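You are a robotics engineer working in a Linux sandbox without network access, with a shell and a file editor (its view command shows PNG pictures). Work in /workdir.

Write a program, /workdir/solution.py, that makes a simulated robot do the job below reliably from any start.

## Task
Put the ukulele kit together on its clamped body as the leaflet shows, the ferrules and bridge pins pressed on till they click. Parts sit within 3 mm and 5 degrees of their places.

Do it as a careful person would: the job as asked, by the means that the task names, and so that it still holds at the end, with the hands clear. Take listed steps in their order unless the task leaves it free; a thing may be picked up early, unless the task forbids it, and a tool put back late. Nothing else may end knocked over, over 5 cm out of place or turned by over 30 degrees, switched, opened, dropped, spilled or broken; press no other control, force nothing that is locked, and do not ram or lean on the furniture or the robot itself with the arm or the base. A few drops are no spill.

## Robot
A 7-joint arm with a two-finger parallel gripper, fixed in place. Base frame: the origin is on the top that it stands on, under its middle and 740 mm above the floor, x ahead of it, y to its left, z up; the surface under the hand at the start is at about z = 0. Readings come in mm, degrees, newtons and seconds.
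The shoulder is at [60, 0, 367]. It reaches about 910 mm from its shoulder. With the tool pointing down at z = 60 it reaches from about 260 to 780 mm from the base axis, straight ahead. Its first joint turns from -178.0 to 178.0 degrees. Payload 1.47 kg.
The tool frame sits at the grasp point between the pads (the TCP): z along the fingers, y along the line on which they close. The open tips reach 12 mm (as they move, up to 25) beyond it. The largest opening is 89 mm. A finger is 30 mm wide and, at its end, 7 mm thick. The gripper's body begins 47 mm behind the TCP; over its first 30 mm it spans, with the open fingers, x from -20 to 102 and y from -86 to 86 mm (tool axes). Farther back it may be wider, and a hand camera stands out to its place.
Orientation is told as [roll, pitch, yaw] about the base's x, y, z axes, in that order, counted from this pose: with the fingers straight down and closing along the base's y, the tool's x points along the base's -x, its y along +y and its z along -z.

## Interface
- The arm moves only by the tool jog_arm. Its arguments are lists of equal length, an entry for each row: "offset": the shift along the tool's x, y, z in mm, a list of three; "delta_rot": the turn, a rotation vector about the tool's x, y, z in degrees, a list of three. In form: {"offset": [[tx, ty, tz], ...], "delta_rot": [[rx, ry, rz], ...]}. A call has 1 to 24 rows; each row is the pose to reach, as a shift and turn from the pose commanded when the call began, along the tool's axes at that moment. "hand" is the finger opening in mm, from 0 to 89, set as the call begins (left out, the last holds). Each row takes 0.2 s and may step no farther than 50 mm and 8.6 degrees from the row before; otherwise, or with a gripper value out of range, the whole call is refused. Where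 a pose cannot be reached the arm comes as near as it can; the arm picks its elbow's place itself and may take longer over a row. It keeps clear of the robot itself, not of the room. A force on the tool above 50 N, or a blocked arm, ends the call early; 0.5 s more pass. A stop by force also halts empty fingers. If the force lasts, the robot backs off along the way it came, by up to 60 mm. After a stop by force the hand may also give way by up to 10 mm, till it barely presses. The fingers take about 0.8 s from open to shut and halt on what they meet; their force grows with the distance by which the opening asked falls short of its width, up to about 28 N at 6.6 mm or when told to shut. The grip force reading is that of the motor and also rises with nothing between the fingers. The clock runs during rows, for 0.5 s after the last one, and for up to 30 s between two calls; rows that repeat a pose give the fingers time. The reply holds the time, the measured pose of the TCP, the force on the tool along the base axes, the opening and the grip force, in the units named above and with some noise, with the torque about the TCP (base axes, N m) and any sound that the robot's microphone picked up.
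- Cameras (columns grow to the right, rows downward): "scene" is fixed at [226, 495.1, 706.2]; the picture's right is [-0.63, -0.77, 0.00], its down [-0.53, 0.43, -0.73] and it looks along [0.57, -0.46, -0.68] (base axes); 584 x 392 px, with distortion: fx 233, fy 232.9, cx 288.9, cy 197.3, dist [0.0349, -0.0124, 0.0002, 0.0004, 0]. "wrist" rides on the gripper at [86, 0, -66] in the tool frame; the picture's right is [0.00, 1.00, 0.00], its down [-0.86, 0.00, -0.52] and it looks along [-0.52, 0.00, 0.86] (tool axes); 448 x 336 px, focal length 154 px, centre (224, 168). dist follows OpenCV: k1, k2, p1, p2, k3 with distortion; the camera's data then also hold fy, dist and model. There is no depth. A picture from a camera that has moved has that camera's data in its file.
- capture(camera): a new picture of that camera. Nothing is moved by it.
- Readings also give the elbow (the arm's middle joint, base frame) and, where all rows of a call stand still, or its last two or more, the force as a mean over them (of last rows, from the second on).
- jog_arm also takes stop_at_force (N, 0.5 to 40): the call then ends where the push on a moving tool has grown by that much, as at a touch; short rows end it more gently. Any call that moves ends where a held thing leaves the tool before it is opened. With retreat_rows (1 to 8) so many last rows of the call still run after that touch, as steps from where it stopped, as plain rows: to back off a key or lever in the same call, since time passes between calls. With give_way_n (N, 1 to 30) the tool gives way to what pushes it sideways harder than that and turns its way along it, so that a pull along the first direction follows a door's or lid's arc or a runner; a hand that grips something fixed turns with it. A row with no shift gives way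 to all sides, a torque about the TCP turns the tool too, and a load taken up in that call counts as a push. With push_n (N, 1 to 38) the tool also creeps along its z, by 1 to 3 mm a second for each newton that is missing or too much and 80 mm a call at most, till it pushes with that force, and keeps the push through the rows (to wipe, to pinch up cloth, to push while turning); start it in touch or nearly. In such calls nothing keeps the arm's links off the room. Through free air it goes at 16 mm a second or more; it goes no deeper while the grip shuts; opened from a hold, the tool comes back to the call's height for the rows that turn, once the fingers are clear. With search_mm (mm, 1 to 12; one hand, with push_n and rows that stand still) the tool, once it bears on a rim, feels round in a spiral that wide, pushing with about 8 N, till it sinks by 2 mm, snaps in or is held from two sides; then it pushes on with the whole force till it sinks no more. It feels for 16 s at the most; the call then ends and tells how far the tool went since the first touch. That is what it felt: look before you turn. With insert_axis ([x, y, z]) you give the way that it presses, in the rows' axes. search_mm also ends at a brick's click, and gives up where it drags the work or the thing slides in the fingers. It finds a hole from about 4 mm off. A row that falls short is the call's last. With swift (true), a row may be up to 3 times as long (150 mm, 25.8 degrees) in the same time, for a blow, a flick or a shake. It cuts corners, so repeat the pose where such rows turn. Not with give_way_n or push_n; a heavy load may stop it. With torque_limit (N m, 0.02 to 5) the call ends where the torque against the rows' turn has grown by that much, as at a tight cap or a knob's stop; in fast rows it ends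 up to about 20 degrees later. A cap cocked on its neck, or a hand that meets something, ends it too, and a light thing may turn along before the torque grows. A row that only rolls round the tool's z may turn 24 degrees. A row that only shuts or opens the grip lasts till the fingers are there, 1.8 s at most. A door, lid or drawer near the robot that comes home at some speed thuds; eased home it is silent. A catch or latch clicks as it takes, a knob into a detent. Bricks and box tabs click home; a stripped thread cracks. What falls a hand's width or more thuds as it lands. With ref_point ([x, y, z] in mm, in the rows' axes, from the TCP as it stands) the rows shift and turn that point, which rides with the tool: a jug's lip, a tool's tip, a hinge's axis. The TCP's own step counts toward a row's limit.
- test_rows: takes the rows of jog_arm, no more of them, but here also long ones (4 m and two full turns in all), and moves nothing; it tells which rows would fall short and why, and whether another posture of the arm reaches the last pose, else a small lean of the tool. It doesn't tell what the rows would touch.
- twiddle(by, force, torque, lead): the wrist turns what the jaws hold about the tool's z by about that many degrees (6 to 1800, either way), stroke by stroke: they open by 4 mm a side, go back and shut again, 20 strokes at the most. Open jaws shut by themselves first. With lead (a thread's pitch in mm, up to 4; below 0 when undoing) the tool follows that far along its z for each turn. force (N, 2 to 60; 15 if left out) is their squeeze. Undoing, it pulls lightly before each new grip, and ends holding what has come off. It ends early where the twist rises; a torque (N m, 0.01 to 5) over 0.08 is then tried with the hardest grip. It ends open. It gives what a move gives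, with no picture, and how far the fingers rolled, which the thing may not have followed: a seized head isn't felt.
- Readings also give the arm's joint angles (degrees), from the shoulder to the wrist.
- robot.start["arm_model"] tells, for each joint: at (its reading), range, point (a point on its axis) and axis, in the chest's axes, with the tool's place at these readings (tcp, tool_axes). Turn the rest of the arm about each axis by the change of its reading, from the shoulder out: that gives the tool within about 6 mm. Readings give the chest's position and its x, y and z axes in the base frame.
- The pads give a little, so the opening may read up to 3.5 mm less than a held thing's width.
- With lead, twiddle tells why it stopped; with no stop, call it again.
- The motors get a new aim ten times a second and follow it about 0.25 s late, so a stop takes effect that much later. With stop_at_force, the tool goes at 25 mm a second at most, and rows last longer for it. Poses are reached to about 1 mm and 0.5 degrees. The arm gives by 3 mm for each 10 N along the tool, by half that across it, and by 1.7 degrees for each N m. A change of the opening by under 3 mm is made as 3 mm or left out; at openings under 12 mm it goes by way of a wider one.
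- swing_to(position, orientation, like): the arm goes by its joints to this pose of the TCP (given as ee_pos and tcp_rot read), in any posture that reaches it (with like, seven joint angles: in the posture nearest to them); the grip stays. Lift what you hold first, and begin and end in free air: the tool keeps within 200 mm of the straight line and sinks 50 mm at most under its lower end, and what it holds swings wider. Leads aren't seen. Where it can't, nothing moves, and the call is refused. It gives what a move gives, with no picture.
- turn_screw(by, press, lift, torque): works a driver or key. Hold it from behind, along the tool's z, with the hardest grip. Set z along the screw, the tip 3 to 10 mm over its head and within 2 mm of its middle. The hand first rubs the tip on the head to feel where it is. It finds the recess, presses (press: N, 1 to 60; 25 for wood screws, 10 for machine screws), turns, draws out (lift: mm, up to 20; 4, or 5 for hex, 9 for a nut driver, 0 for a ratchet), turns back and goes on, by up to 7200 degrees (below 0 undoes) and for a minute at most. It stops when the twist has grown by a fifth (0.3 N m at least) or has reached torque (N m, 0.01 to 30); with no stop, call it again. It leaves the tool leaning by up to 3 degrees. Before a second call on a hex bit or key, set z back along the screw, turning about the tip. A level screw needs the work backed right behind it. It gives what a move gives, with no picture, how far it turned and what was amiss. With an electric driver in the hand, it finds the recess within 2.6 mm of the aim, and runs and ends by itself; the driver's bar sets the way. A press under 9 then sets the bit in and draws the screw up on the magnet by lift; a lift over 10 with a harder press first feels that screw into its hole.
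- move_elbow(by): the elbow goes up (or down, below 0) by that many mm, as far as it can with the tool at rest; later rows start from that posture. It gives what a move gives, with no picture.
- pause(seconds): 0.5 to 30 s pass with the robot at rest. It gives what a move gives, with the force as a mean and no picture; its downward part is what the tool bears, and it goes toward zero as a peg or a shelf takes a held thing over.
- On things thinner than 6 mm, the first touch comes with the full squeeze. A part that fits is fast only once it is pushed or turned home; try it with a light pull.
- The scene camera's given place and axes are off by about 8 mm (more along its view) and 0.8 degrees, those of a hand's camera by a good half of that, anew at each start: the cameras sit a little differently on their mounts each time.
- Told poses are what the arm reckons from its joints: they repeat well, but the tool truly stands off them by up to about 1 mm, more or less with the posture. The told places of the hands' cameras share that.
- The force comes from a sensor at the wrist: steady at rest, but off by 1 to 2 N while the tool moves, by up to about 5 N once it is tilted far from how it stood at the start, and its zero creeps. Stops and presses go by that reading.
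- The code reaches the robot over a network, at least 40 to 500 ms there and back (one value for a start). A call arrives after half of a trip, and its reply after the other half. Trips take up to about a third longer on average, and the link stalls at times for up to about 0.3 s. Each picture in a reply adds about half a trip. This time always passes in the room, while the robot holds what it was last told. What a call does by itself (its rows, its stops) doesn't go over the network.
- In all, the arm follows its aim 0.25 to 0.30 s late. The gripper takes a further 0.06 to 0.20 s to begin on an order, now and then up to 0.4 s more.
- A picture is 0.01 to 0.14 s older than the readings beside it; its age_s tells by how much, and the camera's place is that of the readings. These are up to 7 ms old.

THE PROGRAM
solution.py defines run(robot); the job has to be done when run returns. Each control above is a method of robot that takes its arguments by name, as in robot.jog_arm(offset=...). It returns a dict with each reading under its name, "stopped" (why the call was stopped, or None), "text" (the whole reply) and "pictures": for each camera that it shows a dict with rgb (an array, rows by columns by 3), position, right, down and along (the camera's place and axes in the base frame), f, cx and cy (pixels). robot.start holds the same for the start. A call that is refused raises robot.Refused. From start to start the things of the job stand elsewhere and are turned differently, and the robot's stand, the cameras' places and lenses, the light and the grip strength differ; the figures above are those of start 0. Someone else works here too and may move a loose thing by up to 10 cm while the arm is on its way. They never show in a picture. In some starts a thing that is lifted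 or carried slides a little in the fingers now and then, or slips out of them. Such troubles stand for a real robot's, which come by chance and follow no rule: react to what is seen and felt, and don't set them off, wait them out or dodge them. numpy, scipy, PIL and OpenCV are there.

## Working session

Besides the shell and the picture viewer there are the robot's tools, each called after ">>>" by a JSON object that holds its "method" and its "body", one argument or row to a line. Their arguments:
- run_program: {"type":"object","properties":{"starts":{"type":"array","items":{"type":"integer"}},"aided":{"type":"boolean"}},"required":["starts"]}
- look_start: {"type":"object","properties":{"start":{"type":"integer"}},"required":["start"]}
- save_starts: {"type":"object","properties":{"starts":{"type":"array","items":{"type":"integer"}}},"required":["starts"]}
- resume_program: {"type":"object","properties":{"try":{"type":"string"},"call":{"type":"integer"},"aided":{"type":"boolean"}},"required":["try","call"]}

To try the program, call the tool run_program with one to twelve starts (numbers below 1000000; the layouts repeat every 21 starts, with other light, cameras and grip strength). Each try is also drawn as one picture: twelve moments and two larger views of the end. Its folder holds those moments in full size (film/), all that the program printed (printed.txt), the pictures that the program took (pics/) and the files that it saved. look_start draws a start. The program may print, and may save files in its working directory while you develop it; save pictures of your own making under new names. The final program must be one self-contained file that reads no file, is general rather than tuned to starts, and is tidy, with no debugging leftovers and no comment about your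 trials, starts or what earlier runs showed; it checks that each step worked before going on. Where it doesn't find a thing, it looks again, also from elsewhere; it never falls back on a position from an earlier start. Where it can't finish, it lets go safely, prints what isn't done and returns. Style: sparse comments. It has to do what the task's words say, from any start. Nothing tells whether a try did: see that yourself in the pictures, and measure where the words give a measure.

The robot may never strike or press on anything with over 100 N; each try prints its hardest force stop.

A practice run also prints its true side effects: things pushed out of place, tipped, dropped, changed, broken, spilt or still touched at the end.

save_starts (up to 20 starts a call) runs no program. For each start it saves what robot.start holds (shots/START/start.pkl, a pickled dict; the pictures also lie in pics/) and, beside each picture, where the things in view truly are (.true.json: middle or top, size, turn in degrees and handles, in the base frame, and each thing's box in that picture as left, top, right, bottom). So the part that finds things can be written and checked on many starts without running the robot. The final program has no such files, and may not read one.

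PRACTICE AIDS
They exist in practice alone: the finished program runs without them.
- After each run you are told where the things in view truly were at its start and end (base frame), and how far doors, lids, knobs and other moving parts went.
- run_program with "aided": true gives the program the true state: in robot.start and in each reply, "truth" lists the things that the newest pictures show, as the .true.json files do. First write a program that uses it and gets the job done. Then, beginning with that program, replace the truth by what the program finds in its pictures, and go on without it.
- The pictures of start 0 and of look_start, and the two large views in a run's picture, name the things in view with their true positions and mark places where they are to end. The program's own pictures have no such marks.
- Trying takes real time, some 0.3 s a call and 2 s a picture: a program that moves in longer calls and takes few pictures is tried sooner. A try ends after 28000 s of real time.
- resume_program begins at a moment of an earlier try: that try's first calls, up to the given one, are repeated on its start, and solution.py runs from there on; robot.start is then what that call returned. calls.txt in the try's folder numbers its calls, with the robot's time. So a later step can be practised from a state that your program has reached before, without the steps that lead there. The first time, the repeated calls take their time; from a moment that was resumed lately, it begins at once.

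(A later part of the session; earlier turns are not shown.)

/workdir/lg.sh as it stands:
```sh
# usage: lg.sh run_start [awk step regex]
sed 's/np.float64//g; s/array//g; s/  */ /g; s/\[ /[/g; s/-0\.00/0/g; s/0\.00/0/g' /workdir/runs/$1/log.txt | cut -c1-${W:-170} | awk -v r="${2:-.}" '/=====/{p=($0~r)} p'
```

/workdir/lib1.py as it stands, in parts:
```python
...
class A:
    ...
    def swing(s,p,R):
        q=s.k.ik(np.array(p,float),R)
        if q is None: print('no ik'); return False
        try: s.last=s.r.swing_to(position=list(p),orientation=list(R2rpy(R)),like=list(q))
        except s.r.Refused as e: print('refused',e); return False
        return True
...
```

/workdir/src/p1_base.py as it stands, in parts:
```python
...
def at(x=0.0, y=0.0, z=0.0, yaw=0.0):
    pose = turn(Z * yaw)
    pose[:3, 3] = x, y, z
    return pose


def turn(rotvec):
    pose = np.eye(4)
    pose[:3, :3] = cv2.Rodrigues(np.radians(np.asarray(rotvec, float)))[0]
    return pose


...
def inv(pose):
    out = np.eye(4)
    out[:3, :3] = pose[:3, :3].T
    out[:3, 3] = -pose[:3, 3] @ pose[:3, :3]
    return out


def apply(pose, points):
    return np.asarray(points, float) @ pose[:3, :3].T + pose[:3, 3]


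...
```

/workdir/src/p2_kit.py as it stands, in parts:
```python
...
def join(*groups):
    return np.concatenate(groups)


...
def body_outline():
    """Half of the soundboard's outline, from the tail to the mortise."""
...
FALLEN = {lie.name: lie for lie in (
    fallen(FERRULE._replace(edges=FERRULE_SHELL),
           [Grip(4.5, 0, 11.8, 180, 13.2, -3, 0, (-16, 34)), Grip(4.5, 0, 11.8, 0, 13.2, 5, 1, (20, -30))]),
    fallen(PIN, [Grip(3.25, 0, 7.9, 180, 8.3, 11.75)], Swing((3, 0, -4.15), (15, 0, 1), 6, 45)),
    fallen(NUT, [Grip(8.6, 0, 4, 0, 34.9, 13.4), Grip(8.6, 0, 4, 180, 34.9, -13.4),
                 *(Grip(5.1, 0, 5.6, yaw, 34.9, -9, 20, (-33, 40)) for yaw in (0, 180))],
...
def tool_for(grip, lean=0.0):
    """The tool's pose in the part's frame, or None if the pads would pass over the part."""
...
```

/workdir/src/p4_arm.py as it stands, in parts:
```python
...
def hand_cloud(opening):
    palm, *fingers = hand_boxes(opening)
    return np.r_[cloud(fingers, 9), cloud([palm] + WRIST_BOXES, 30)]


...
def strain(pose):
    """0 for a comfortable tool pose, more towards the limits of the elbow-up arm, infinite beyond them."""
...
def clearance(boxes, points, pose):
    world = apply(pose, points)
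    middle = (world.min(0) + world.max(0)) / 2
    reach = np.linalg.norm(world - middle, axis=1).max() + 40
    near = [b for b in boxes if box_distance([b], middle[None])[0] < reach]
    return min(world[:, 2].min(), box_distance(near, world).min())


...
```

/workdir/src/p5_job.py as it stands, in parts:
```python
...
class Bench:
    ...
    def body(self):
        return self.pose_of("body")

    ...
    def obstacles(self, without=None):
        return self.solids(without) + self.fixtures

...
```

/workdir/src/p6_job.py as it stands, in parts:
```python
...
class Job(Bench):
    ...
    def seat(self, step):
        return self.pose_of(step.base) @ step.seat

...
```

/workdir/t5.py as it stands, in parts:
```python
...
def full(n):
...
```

View /workdir/v/a.png

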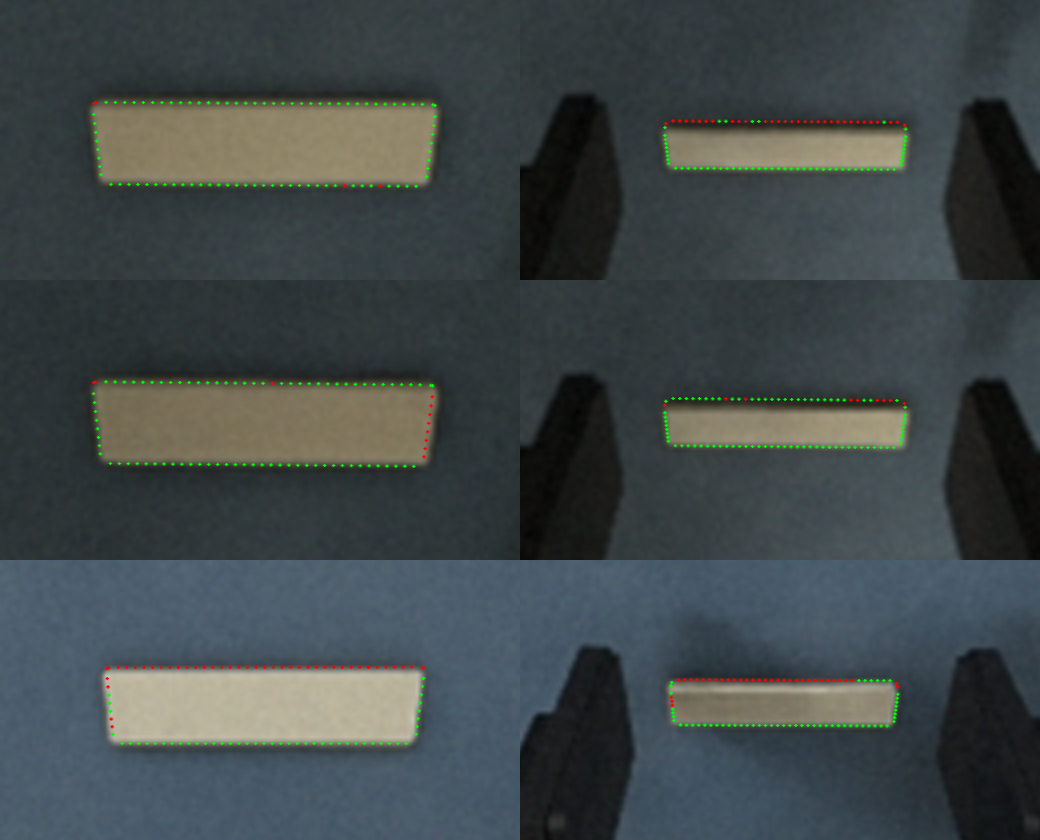

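```bash
cd /workdir && for s in 7 3 5; do echo "#### $s"; W=150 sh lg.sh 022_start$s 'nut' | grep -v '^ push' | grep -v '^ \[' | grep -v straighten | grep -v '^sightings' | grep -v '^choose' | tail -n +5 | head -34; done
```

```text
#### 7
closed 5.9 27.4 [-1.20 0.70 0.30]
DEV drop tumble [130.80 558.90 95.10]
make out [62.02 496.02 4.00] 0.76 (False, False, ([52.79, 507.93, 5.95]), -122) [('bone nut', [51.0, 504.0, 3.0], -122.0, 90)]
source 0.86 122 [0.43 0.73 2.59 0 0 0.16] [53.19 507.18 8.55]
at [0.29 -0.11 0.51 0 0 0.14] [-1.00 0.70 0.10]
closed 0.0 22.4 [-0.60 -0.50 3.10]
TROUBLE the fingers did not get hold of the nut
make out [42.54 508.83 4.00] 0.77 (False, False, ([56.65, 505.90, 5.95]), -122) [('bone nut', [54.0, 502.0, 3.0], 58.0, 90)]
source 0.93 122 [-0.32 0.12 0.66 0 0 0.23] [56.92 506.11 6.61]
at [0.56 0.07 -0.23 -0.10 0 -0.14] [-1.40 0.50 0.20]
closed 34.7 28.2 [-1.10 0.40 0.20]
fold [54.00 236.00 93.00 117.00 0 0] [55.7, -5.4, -2.3, 175.5, -2.8, 9.9, 65.3] [-1.30 -1.00 5.80] [-0.99 0.16 0]
folded ([('bone nut', ([13.24, 0.01, 23.42]), 90, [71.0, 77.0])], ([14.10, 0.01, 14.09])) [54.7, -6.5, -3.0, 174.8, -2.4, 11.7, 63.3]
 !! 1290.1 [] stopped in row 13: the held thing left the tool; the commanded pose is 0.0 [389.0, -27.9, 110.1]
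TROUBLE it slipped out of the fingers
#### 3
closed 5.9 27.6 [0.40 -0.30 0.60]
DEV drop tumble [129.80 -341.70 94.80]
TROUBLE the nut was not found
 !! short ((10.658084384297789), (0.3605550008177845)) [-175.5, 33.5, 73.6, 158.0, -9.9, 14.2, -174.4] [0.10 -0.30 0.70]
TROUBLE the nut was not found
 !! short ((17.263255776359223), (0.0)) [-175.4, 33.5, 73.8, 157.9, -9.9, 14.3, -174.2] [0.20 -0.30 0.80]
#### 5
closed 6.1 27.1 [0.60 -0.20 0.20]
 !! 849.5 [] stopped in row 8: the held thing left the tool; the commanded pose is 0.0 [22.6, -385.7, 116.1]
make out [56.28 -397.55 20.62] 0.93 (True, False, ([41.92, -393.21, 26.82]), -109) [('bone nut', [42.0, -393.0, 21.0], -110.0, 0)]
source 1.0 113 [-0.20 0.28 -0.25 0 0 -0.50] [42.25 -393.11 26.57]
at [-0.10 -0.40 -0.56 -0.10 0 0.05] [0.40 -0.20 -0.20]
closed 6.1 27.1 [0.40 -0.30 0.10]
DEV drop tumble [-41.90 -369.40 95.00]
make out [-30.30 -379.45 4.00] 0.78 (False, False, ([-42.84, -371.92, 5.95]), 28) [('bone nut', [-38.0, -369.0, 3.0], 161.0, 90)]
source 0.78 64 [-1.54 0.20 0.51 0 0 -1.20] [-44.30 -372.47 6.46]
at [0.45 0.11 0.06 -0.14 0.30 0.25] [1.00 0.30 2.10]
floor -0.14 [1.30 0.40 2.60]
closed 34.8 27.5 [1.70 0.80 5.80]
put down [-18.00 555.00 29.00 108.00 0 40] [588.56 -189.72 21.00]
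make out [556.59 -112.20 20.62] 0.53 None []
make out [694.59 -190.20 17.32] 0.53 None []
make out [696.59 -186.20 4.00] 0.53 None []
make out [722.59 -336.20 29.60] 0.53 None []
make out [598.59 -186.20 4.00] 0.89 (True, False, ([588.34, -188.38, 10.21]), -91) [('bone nut', [588.0, -189.0, 5.0], -91.0, 0)]
source 0.99 116 [0.02 -0.24 0.38 0 0 -0.35] [588.10 -188.40 10.58]
at [-0.01 -0.20 -0.65 -0.20 -0.10 0.14] [0.60 0 0]
closed 6.1 26.9 [0.60 -0.10 0]
DEV drop tumble [-41.70 -369.40 95.20]
make out [13.94 -379.36 4.00] 0.85 (False, False, ([23.35, -365.89, 5.95]), 171) [('bone nut', [19.0, -365.0, 3.0], 164.0, 90)]
source 0.92 122 [-0.25 -0.18 0.80 0 0 -0.07] [23.62 -365.75 6.75]
at [0.90 1.01 -2.63 0.12 0.30 -0.22] [0.50 0.10 1.10]
TROUBLE the fingers met something on the way to the nut
make out [14.59 -376.92 4.00] 0.82 (False, False, ([23.86, -365.21, 5.95]), 171) [('bone nut', [19.0, -365.0, 3.0], 164.0, 90)]
source 0.93 122 [0.28 0.67 0.95 0 0 0.58] [23.47 -365.83 6.91]
at [0.32 0.60 -1.73 -0.01 -0.20 0.21] [0.60 -0.10 3.20]
floor 2.67 [0.40 -0.50 1.00]
closed 34.8 27.5 [1.60 0.40 1.50]
put down [-21.00 558.00 32.00 261.00 0 44.00] [588.45 -188.06 9.65]
make out [597.91 -200.49 4.00] 0.81 (False, False, ([583.13, -196.34, 5.95]), 60) [('bone nut', [586.0, -192.0, 3.0], -120.0, 90)]
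source 1.0 64 [0.91 -0.06 0.80 0 0 -0.96] [583.64 -195.59 6.75]
```

```bash
cd /workdir && f() { W=120 sh lg.sh $1 "$2" | awk -v n=$3 '/^fold \[/{c++; p=(c==n)} p{print} /^folded/{p=0}' | sed 's/^ //' | tr '\n' ';' | sed 's/ 53\.[0-9];/;/g; s/ 34\.[0-9];/;/g'; echo; echo; }; f 022_start3 saddle 1; f 022_start5 saddle 1; f 022_start7 saddle 1; f 022_start7 nut 1
```

```text
fold [23.00 312.00 89.00 203.00 0 0] [20.9, 6.4, 1.8, 160.8, -1.3, 12.7, -21.8] [0.30 0 1.40] [0.70 0.71 0];[0.18 -0.12 0.76] [0 -0.40 3.60];[0.28 -0.12 1.62] [-1.80 -0.50 9.20];[0.08 0.98 -2.78] [2.60 2.10 0.40];[0.78 0.58 0.72] [3.30 3.40 -0.50];[0.58 0.48 0.89] [3.30 3.50 1.70];[0.58 0.58 -0.01] [3.50 3.60 2.00];[0.67 0.58 0.74] [4.60 5.10 2.80];[0.87 0.38 0.04] [5.90 6.70 1.70];[0.97 0.58 0.68] [7.10 5.80 2.40];[0.57 0.68 0.38] [8.10 7.20 3.70];[0.85 0.87 0.96] [8.10 9.20 3.40];[1.15 0.57 0.16] [8.80 10.50 4.20];[1.15 0.47 -0.24] [9.90 10.10 2.70];[1.43 0.95 0.29] [10 12.00 3.50];[1.63 0.65 -0.01] [10.10 14.00 3.10];[1.83 0.25 -0.21] [11.00 13.40 2.40];[2.38 0.51 0.53] [11.60 13.70 2.60];[2.48 0.41 0.33] [11.80 13.60 2.40];[2.58 0.31 0.13] [12.20 13.40 2.00];[3.01 0.95 0.59] [12.70 13.00 4.00];[3.01 0.95 0.09] [12.70 13.00 4.20];[3.31 0.85 -0.51] [13.10 13.10 3.10];[3.90 1.25 -0.26] [12.50 14.70 3.90];[3.70 1.05 -0.36] [13.10 14.90 1.90];[3.80 0.85 -0.36] [13.40 14.60 1.60];[4.05 0.81 0.77] [14.00 13.70 0.80];[4.05 0.81 0.57] [12.60 12.80 4.20];[4.05 0.81 0.27] [12.80 12.90 3.60];[4.54 1.61 0.38] [13.70 14.10 3.70];[4.34 0.91 -0.62] [13.00 13.10 5.10];[3.94 0.61 -0.72] [14.10 14.00 1.90];[4.26 1.15 -0.54] [14.10 14.10 1.90];[4.26 1.15 -0.54] [14.10 13.90 1.90];[3.46 0.65 -0.04] [13.80 13.20 0.10];[3.46 0.56 0.16] [14.30 13.80 0.30];[3.46 0.66 -0.04] [13.30 13.10 1.90];[3.36 0.66 -0.24] [13.50 13.30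 1.40];folded ([('bone saddle', ([-12.31, 0.12, 21.00]), 85, [70.0, 74.0])], ([-13.38, 0.02, 10.51])) [20.3, 3.8, 1.8, 163.2, -;

fold [-44.00 502.00 88.00 179.00 0 0] [-37.9, 29.9, -5.8, 120.8, 5.4, 29.6, -2.9] [0.20 0.80 3.60] [0.71 -0.70 0];[0.83 -1.12 -1.38] [2.30 -2.10 0.20];[0.33 -1.22 -0.78] [4.40 -4.20 -1.80];[0.73 -1.02 0.42] [5.10 -5.30 -1.70];[0.73 -0.82 1.68] [5.50 -6.40 -0.80];[0.73 -0.72 1.58] [6.40 -6.60 1.20];[0.83 -0.52 1.18] [6.80 -7.60 1.80];[0.73 -0.42 0.35] [7.90 -8.10 2.70];[0.62 -0.52 0.01] [9.00 -7.90 2.70];[0.72 -0.61 0.74] [10.20 -10.10 2.60];[0.42 -0.91 0.54] [10.50 -10.30 1.90];[0.42 -0.81 0.24] [11.10 -11.50 1.70];[1.11 -1.20 0.72] [10.80 -11.20 3.20];[1.21 -1.10 0.22] [11.10 -11.30 2.40];[1.11 -0.80 -0.18] [11.40 -11.40 1.80];[1.49 -1.07 0.45] [11.40 -11.60 1.60];[1.59 -1.07 0.25] [11.10 -11.70 1.80];[1.89 -0.97 0.05] [11.20 -11.60 1.80];[2.25 -1.33 0.60] [12.50 -12.00 2.60];[2.05 -1.33 0.40] [12.70 -12.20 1.90];[2.05 -1.33 0.20] [12.90 -12.20 1.40];[2.49 -1.86 0.75] [13.30 -13.30 1.70];[2.69 -2.06 0.45] [13.40 -13.60 1.30];[2.79 -2.06 0.25] [13.60 -13.50 1.10];[3.39 -2.65 0.80] [13.60 -13.60 0.80];[3.39 -2.65 0.80] [13.70 -13.50 0.50];[3.39 -2.65 0.70] [13.90 -13.60 0.50];[3.95 -3.20 1.24] [15.70 -14.70 0.50];[3.95 -3.20 1.24] [15.70 -14.80 0.50];[3.85 -3.30 1.24] [15.60 -14.80 0.40];[4.45 -3.69 1.55] [15.90 -15.40 1.50];[4.15 -3.39 1.65] [16.10 -15.50 1.30];[4.15 -3.39 1.55] [16.10 -15.30 1.10];[4.19 -3.21 1.82] [16.10 -15.50 1.70];[4.19 -3.21 1.72] [16.10 -15.60 1.80];[4.29 -3.21 1.72] [16.20 -15.50 1.50];[5.00 -3.92 1.62] [16.10 -15.50 1.40];[5.00 -3.82 1.62] [16.20 -15.40 1.40];[5.00 -3.82 1.62] [16.30 -15.40 1.40];folded ([('bone saddle', ([-15.38, 0.21, 20.97]), 92, [70.0, 74.0])], ([-13.39, 0, 8.28])) [-37.6, 27.6, -5.9, 123.8, 5.;

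fold [56.00 269.00 88.00 259.00 0 0] [59.7, 1.1, -4.2, 169.0, -0.9, 9.9, -77.7] [-2.90 -0.90 7.60] [-0.70 0.71 0];[0.63 0.78 1.58] [-2.30 0.10 9.70];[0.73 0.98 -0.42] [-2.20 1.30 10.30];[0.53 0.78 -0.32] [-0.50 2.80 7.90];[0.12 0.28 0.74] [-0.20 2.90 7.70];[-0.27 -0.32 0.51] [-1.20 2.90 10];[-0.47 -0.12 -0.34] [-2.20 2.10 9.80];[-0.86 0.08 -0.51] [-3.70 3.30 8.80];[-0.85 0.17 0.08] [-6.10 4.10 7.90];[-0.12 0.15 -0.39] [-7.20 5.40 8.60];[0.03 0.41 0.15] [-7.20 6.60 7.20];[0.50 -0.05 -0.39] [-6.50 6.20 7.40];[-0.19 0.66 0.16] [-6.50 6.30 6.70];[-0.34 0.42 0.09] [-6.80 7.80 6.10];[-0.63 0.22 0.10] [-7.80 8.80 5.30];[-0.55 0.26 -0.02] [-10.20 9.60 5.40];[-0.25 0.07 -0.62] [-11.60 11.20 3.60];!! short ((3.148516700330374), (0.42807607076686366)) [57.8, -0.1, -4.2, 169.7, 2.1, 10.3, -82.5] [-0.80 0.70 -0.30];folded ([('bone saddle', ([-12.88, 0.88, 12.91]), 164, [71.0, 83.0])], ([-13.59, 0, 8.95])) [57.8, -0.1, -4.2, 169.7, 2.;

fold [54.00 236.00 93.00 117.00 0 0] [55.7, -5.4, -2.3, 175.5, -2.8, 9.9, 65.3] [-1.30 -1.00 5.80] [-0.99 0.16 0];[0.53 -0.08 0.44] [-1.10 0.20 3.50];[0.48 0.14 1.29] [-0.30 -0.30 6.30];[-0.12 0.34 -0.01] [-0.10 0 6.30];[-1.01 -0.91 -2.31] [-1.30 0.30 0.40];[-0.51 -0.21 -0.31] [-2.00 0.20 -0.30];[-0.12 -0.24 0.52] [-5.10 1.20 0.40];[-0.07 0.65 0.47] [-3.70 0.40 0];[-0.35 -0.03 -0.59] [-5.30 0.70 0.80];[-0.47 0 0.34] [-6.20 1.10 0.70];[-0.72 0.06 0.32] [-9.00 2.00 1.70];[-0.99 -0.36 -0.04] [-12.10 3.10 2.40];[-1.48 -0.57 -0.68] [-14.80 3.40 2.30];[-1.18 -0.67 -0.78] [-15.70 2.40 1.70];[-0.48 -0.77 -0.28] [-18.40 2.80 1.30];[-1.17 -0.55 0.40] [-20.40 1.80 2.90];[-0.57 -0.35 -0.10] [-22.10 2.10 3.50];[-0.16 -0.42 -0.13] [-20.70 1.80 3.90];[-0.73 0.02 0.04] [-20.50 1.20 3.20];[-0.81 0.28 -0.26] [-20.40 1.50 3.00];folded ([('bone nut', ([13.24, 0.01, 23.42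]), 90, [71.0, 77.0])], ([14.10, 0.01, 14.09])) [54.7, -6.5, -3.0, 174.8, -2.4;
```

```bash
cd /workdir && cat t5.py; cat t3.py | head -40
```

```text
from t3 import *
import json,ol
NAMES={'ukulele neck':NECK,'fretboard':FRETBOARD,'bridge':BRIDGE,'carved rosette':ROSETTE}
def full(n):
    j=fake(n); T=[t for c in ('scene','wrist') for t in json.load(open(f'shots/{n}/pics/000_{c}.true.json'))['things']]
    for t in T:
        if t['name'] in NAMES:
            p=NAMES[t['name']]; j.where[p.name]=p,at(*t['centre'][:2],p.lies_at,t['yaw'])@at(*-middle_of(p))
        if t['name']=='bone saddle': j.where[HOLDER.name]=HOLDER,at(*t['centre'][:2],13,t['yaw'])@at(-96)
    if HOLDER.name not in j.where: j.where[HOLDER.name]=HOLDER,at(150,-350,13,-45)
    for name,boxes in RESTS.items(): j.fixtures=j.fixtures+moved(j.pose_of(name),boxes)
    steps=leaflet(); slots={name:iter(p) for name,p in IN_HOLDER.items()}
    j.stock={s.name:(s.part,next(slots[s.part.name])) for s in steps if s.part.name in slots}
    return j,steps
def one(n):
    out=[]; log=[]
    ol.note=lambda *a: log.append(a)
    try: j,steps=full(n)
    except Exception as e: return f'{n} {e!r}'
    for s in steps:
        c=j.choose(s.name,s.part.grips,j.seat(s))
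        t=f'{c.cost:.1f}'+(f'/{j.choose(s.name,any_grips(s.part)).cost:.1f}' if c.cost>8 else '')
        j.stock.pop(s.name,None); j.where[s.name]=s.part,j.seat(s)
        hand=hand_cloud(s.presses[0].width)
        if not any(strain(at(z=10)@j.seat(s)@tool)<np.inf and clearance(j.obstacles(),hand,at(z=10)@j.seat(s)@tool)>0.3 for _,_,tool in tools_for(s.presses)): t+='P'
        out.append(t)
    return f'{n:2d} '+' '.join(f'{t:>4}' for t in out)
if __name__=='__main__':
    from multiprocessing import Pool
    print('\n'.join(Pool(2).map(one,[int(a) for a in sys.argv[1:]] or range(20))))
from ol import *
class R: pass
def fake(n):
    r=R(); r.start=pickle.load(open(f'shots/{n}/start.pkl','rb')); j=Job(r)
    J=pickle.load(open('jig0.pkl','rb'))[n]; j.note_body(at(J[0],J[1],65.7,J[2])); return j
if __name__=='__main__':
  j=fake(3)
  for run,n,p in (('019_start3','smallsaddle',SADDLE),('019_start3','smallbridgepin1',PIN),('019_start8','smallbridgepin2',PIN)):
    d=kept(run,n,0); j.make_out('x',p,d['views'],d['place'])
  for run,n,p in [('016_start3',f'lieferrule{k}',FERRULE) for k in (1,2,3,4)]+[('016_start8',f'lieferrule{k}',FERRULE) for k in (1,2)]+[('016_start3','lienut',NUT),('016_start3','liesaddle',SADDLE)]:
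    d=kept(run,n); print(d['truth']['centre'],d['truth']['tilt'],end=' '); j.make_out('x',p,d['views'][1:4] if len(d['views'])>2 else d['views'],np.r_[d['truth']['centre'][:2],4]+(1,1,0))
  print('false ones')
  for f in sorted(glob.glob('runs/019_start3/k*_smallbridgepin1.pkl'))[1:14]:
    k=sorted(glob.glob('runs/019_start3/k*_smallbridgepin1.pkl')).index(f); d=kept('019_start3','smallbridgepin1',k); j.make_out('x',PIN,d['views'],d['place'])
  for n,l in [*FALLEN.items(),('inv',UPSIDE_DOWN)]: print(n,[len(tools_for([g])) for g in l.grips])
```

```bash
cd /workdir && cat > t6.py <<'E'
from t5 import *
def rims_for(n):
    ol.note=lambda *a: None
    j,steps=full(n); out=[]
    for s in steps[:9]:
        j.stock.pop(s.name,None); j.where[s.name]=s.part,j.seat(s)
    pts=body_outline(); along=np.gradient(pts,axis=0)
    for name,gi in (('bridge pin',0),('nut',0),('nut',1),('saddle',0)):
        lie=FALLEN[name]; swing=lie.swing; g=lie.grips[gi]; held=inv(tool_for(g)); pivot=held@at(*swing.pivot)
        stages=[(a,swing.lean) for a in np.arange(swing.lean,90.1,7.5)]+[(90,l) for l in np.arange(swing.lean-7.5,-.1,-7.5)]
        path=[at(yaw=90+90*np.sign(swing.contact[0]))@at(*-apply(turn(Y*a),swing.contact)-swing.below*Z)@turn(Y*l)@inv(pivot) for a,l in stages]
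        others,points=j.obstacles('body'),hand_cloud(g.width); row=''
        for side in (1,-1):
            for k in [*range(2,44,4),*range(90,112,4)]:
                rim=j.body@at(pts[k,0],side*pts[k,1],0,side*np.degrees(np.arctan2(-along[k,0],along[k,1])))
                s=max(strain(rim@p) for p in path[::3]); c=min(clearance(others,points,rim@p) for p in path[::3])
                row+='x' if c<=5 else '.' if s==np.inf else str(min(int(s),9))
            row+=' '
        out.append(row)
    return f'{n:2d} '+'| '.join(out)
from multiprocessing import Pool
print('\n'.join(Pool(2).map(rims_for,range(20))))
E
python3 t6.py
```

```text
 0 44445...........x 444..xxxxx..4334x | 000000000000000xx 000.xxxxxxx.000xx | 000000134530143xx 000.xxxxxxx.000xx | 000000000000000xx 000xxxxxxxx.000xx 
 1 55557...x.x.....x ...xxxxxxxx..445x | 000000000000000xx 0.xxxxxxxxx..00xx | 000000124540143xx 0.xxxxxxxxx..00xx | 000000000000000xx 0xxxxxxxxxx..00xx 
 2 444456..........x 4.....xxxx.44334x | 000000000000000xx 0.....xxxx..000xx | 000000023540134xx 0...........000xx | 000000000000000xx 0.....xxxx..000xx 
 3 766........xxx..x 65.......xxxx...x | 000000000000000xx 0000.....xxxx..xx | 000001354212341xx 0000...........xx | 000000000000000xx 0000.....xxxx..xx 
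 4 444456..........x 4.....xxxx.44334x | 000000000000000xx 0.....xxxx.0000xx | 000000013450034xx 0..........0000xx | 000000000000000xx 0.....xxxx.0000xx 
 5 2222123....2....x 2333455543332111x | 000000000000000xx 000002520000000xx | 000000000230025xx 000000000000000xx | 000000000000000xx 000002520000000xx 
 6 444456..........x 4.....xxxx.44334x | 000000000000000xx 0.....xxxx.0000xx | 000000013450034xx 0..........0000xx | 000000000000000xx 0.....xxxx.0000xx 
 7 444456..........x ......xxxx.44345x | 000000000000000xx ......xxxx..000xx | 000000013450034xx .......xxx..000xx | 000000000000000xx ......xxxx..000xx 
 8 555566....x.....x ......xxxx..4345x | 000000000000000xx ......xxxxx.000xx | 000000023550034xx ......xxxxx.000xx | 000000000000000xx .....xxxxxx.000xx 
 9 44455...........x 4554...xxxx..434x | 000000000000000xx 0000.xxxxxx..00xx | 000000135431252xx 0000.xxxxxx..00xx | 000000000000000xx 0000.xxxxxx..00xx 
10 55556...xxx.....x 5...xxxxxxx..345x | 000000000000000xx 0.xxxxxxxxx..00xx | 000000124540144xx 0.xxxxxxxxx..00xx | 000000000000000xx 0xxxxxxxxxx..00xx 
11 xxxxxx..455222..x ......4557.223..x | xxxxxxxx0000000xx x.....000000000xx | .xxxxxxx0000000xx ......000000001xx | xxxx.xxx0000000xx x.....000000000xx 
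12 55566...........x 55..xxxxxxx..445x | 000000000000000xx 00.xxxxxxxx...0xx | 000000135530253xx 00.xxxxxxxx...0xx | 000000000000000xx 00.xxxxxxxx...0xx 
13 .......1000.2011x ....100000111245x | 000000000000000xx 000000000000002xx | 223453100000000xx 221000000000000xx | 000000000000000xx 000000000000002xx 
14 .......2100.3112x ....200001122345x | 000000000000000xx 000000000000002xx | 223453100000000xx 221000000000000xx | 000000000000000xx 000000000000002xx 
15 44455...........x 555...xxxxx..444x | 000000000000000xx 000.xxxxxxx..00xx | 000000135530252xx 000.xxxxxxx..00xx | 000000000000000xx 000.xxxxxxx..00xx 
16 2222223....2....x 2333445544332111x | 000000000000000xx 000001431000000xx | 000000001240025xx 000000000000000xx | 000000000000000xx 000001431000000xx 
17 655.........xx.6x 666554....xxx...x | 000000000000000xx 000000..xxxxx..xx | 000001354212441xx 000000..xxx....xx | 000000000000000xx 000000.xxxxxx..xx 
18 44445...........x 444...xxxx..4334x | 000000000000000xx 000.xxxxxxx.000xx | 000000134530243xx 000.xxxxxxx.000xx | 000000000000000xx 000xxxxxxxx.000xx 
19 6665............x 65555....xxxx..4x | 000000000000000xx 00000....xxxx..xx | 000001354312351xx 00000..........xx | 000000000000000xx 00000....xxxx..xx 
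```

```bash
cd /workdir && W=170 sh lg.sh 022_start3 'nut' | tail -n +6 | head -34; W=170 sh lg.sh 022_start3 'saddle' | grep -v '^ \[' | tail -n 14
```

```text
closed 5.9 27.6 [0.40 -0.30 0.60]
 straighten 0 [-168.00 37.00 63.00 157.00 -15.00 10 -173.00] [-168.00 37.00 63.00 157.00 -15.00 10 -173.00]
DEV drop tumble [129.80 -341.70 94.80]
sightings [139.49 -343.68 0] []
sightings [139.49 -343.68 0] []
TROUBLE the nut was not found
 !! short ((10.658084384297789), (0.3605550008177845)) [-175.5, 33.5, 73.6, 158.0, -9.9, 14.2, -174.4] [0.10 -0.30 0.70]
sightings [139.49 -343.68 0] []
sightings [139.49 -343.68 0] []
TROUBLE the nut was not found
 !! short ((17.263255776359223), (0.0)) [-175.4, 33.5, 73.8, 157.9, -9.9, 14.3, -174.2] [0.20 -0.30 0.80]
folded ([('bone saddle', ([-14.88, -0.20, 20.23]), 93, [70.0, 73.0])], ([-14.25, 0, 9.09])) [23.1, 4.3, -0.8, 162.6, -0.1, 13.1, -23.5]
put down [-49.00 450 23.00 230 0 0] [339.15 -341.49 13.81]
sightings [339.15 -341.49 0] [[301.0, -339.0, 4.0], [163.0, -341.0, 4.0], [341.0, -317.0, 4.0], [341.0, -365.0, 4.0]]
 straighten 0 [-5.00 40 -42.00 121.00 6.00 51.00 -49.00] [-32.00 31.00 -14.00 120 -17.00 53.00 -32.00]
make out [303.15 -337.49 4.00] 0.72 (False, False, ([333.18, -341.12, 3.03]), 0) [('bridge pin', [302.0, -337.0, 4.0], -120.0, 90)]
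choose 0.12 (10, 0, 2.8, 0, 53.8, 13, 0, None) 0 [-49.00 452.00 22.00 229.00 0 0] True
source 0.78 180 [-1.18 -0.06 2.01 0 0 -0.33] [332.00 -341.17 5.04]
at [0.01 0.80 0.26 0.20 -0.30 -0.12] [0.20 -0.20 0.50]
floor -1.18 [0.30 0.10 1.00]
closed 53.8 27.6 [-0.90 -0.30 5.00]
fold [23.00 314.00 88.00 203.00 0 0] [1.8, 7.2, 18.6, 160.4, -11.1, 13.0, -14.4] [1.30 0.40 2.30] [0.70 0.71 0]
folded ([('bone saddle', ([-12.97, -0.58, 21.32]), 88, [71.0, 74.0])], ([-13.73, 0.01, 10.14])) [0.1, 4.2, 20.4, 162.8, -7.0, 13.3, -18.2]
put down [-49.00 451.00 23.00 229.00 0 0] [340.97 -341.49 12.66]
TROUBLE the saddle could not be taken the right way up
```

```bash
cd /workdir && W=170 sh lg.sh 022_start3 'nut' | head -6; grep -n 'swing_to\|move_elbow' runs/022_start3/calls.txt | tail -5 | cut -c1-300; grep -c . runs/022_start3/calls.txt; grep -h straighten runs/0{18,20,22}_*/log.txt | sed 's/\.00//g; s/  */ /g; s/\[ /[/g' | awk '{j3=$(NF-4); if (j3<0) j3=-j3; if (j3>25) print}' | head -30; grep -h straighten runs/0{18,20,22}_*/log.txt | wc -l
```

```text
===== nut 1858.5
choose 0.39 (0, 0, 4.5, 90, 5.9, 0, 0, None) 0 [-36.00 453.00 44.00 282.00 0 0] [53.00 369.00 96.00 127.00 0 0]
source 1.0 417 [-0.02 -0.07 0.20 0 0 -0.02] [372.20 -243.76 13.38]
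item 1.0 109 1.0 [-0.09 -0.14 0 0 0 -0.11]
at [0.35 -0.07 0.55 0.20 0.20 0.22] [0.50 -0.30 0.60]
closed 5.9 27.6 [0.40 -0.30 0.60]
877:877 1366.7 s swing_to
1050:1050 1620.8 s swing_to
1069:1069 1655.8 s swing_to
1140:1140 1752.6 s swing_to
1231:1231 1886.2 s move_elbow
1346
 straighten 0 [-25 -55 -43 173 -53 65 116] [-25 -55 -43 173 -53 65 116]
 straighten 20 [-21 -70 -98 174 -96 69 61] [-39 -9 -60 178 -50 10 40]
 straighten 0 [-21 -26 -45 181 -38 18 -28] [-21 -26 -45 181 -38 18 -28]
 straighten 70 [98 -68 -82 174 -80 68 157] [64 -26 -34 179 -33 27 129]
 straighten 20 [59 -11 -112 146 -19 31 51] [59 -11 -112 146 -19 31 51]
 straighten 40 [58 -12 -116 143 -19 33 48] [109 -5 -166 144 -2 31 35]
 straighten 40 [87 -18 -149 131 -16 35 40] [87 -18 -149 131 -16 35 40]
 straighten 0 [75 -40 -37 172 -60 58 126] [20 -38 28 176 -14 36 94]
 straighten 0 [38 -2 -51 155 -3 26 109] [19 -1 -32 155 -2 26 108]
 straighten 20 [31 -42 -35 181 -35 41 31] [28 -41 -30 181 -31 40 29]
 straighten 20 [24 -49 -44 181 -45 49 63] [22 -48 -42 181 -42 48 61]
 straighten 20 [57 -106 -81 180 -81 106 58] [55 -96 -78 181 -77 96 56]
 straighten 40 [68 -98 -77 173 -78 99 61] [43 -50 -49 178 -48 51 40]
 straighten 0 [47 -73 -59 181 -59 72 48] [47 -73 -59 181 -59 72 48]
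 straighten 40 [53 -72 -64 178 -64 72 52] [35 -52 -40 181 -41 51 36]
 straighten 20 [34 -44 -41 181 -41 44 35] [32 -43 -37 181 -38 42 33]
 straighten 0 [-16 -44 -78 180 -32 35 87] [-29 -30 -45 181 14 32 59]
 straighten 0 [-5 77 -45 46 -158 -87 127] [3 37 -27 104 -4 65 -40]
 straighten 0 [-4 -34 45 172 -6 45 -62] [6 -29 32 172 -17 47 -54]
 straighten 0 [16 32 -39 132 -20 30 -62] [4 28 -28 131 -32 33 -53]
 straighten 0 [11 36 -48 112 -153 -34 31] [16 13 -44 145 -10 17 -117]
 straighten 0 [31 39 -49 144 12 -2 -121] [23 34 -50 141 -42 0 -77]
 straighten 0 [33 37 -53 141 -6 13 -87] [19 30 -43 139 -37 17 -64]
 straighten 0 [-5 77 -45 46 -158 -87 127] [3 37 -27 104 -4 65 -39]
 straighten 0 [16 28 -41 139 -40 17 -62] [18 29 -43 139 -38 17 -64]
 straighten 0 [-4 -32 44 172 -8 45 -60] [2 -29 37 172 -15 46 -55]
 straighten 0 [13 31 -36 132 -24 30 -58] [5 28 -28 131 -32 33 -52]
 straighten 0 [-5 77 -44 46 -158 -87 127] [3 37 -26 104 -4 65 -39]
 straighten 0 [-6 77 -43 45 -159 -87 128] [3 37 -26 104 -4 65 -39]
 straighten 0 [27 35 -55 145 -39 -3 -79] [27 35 -55 145 -39 -3 -79]
279
```

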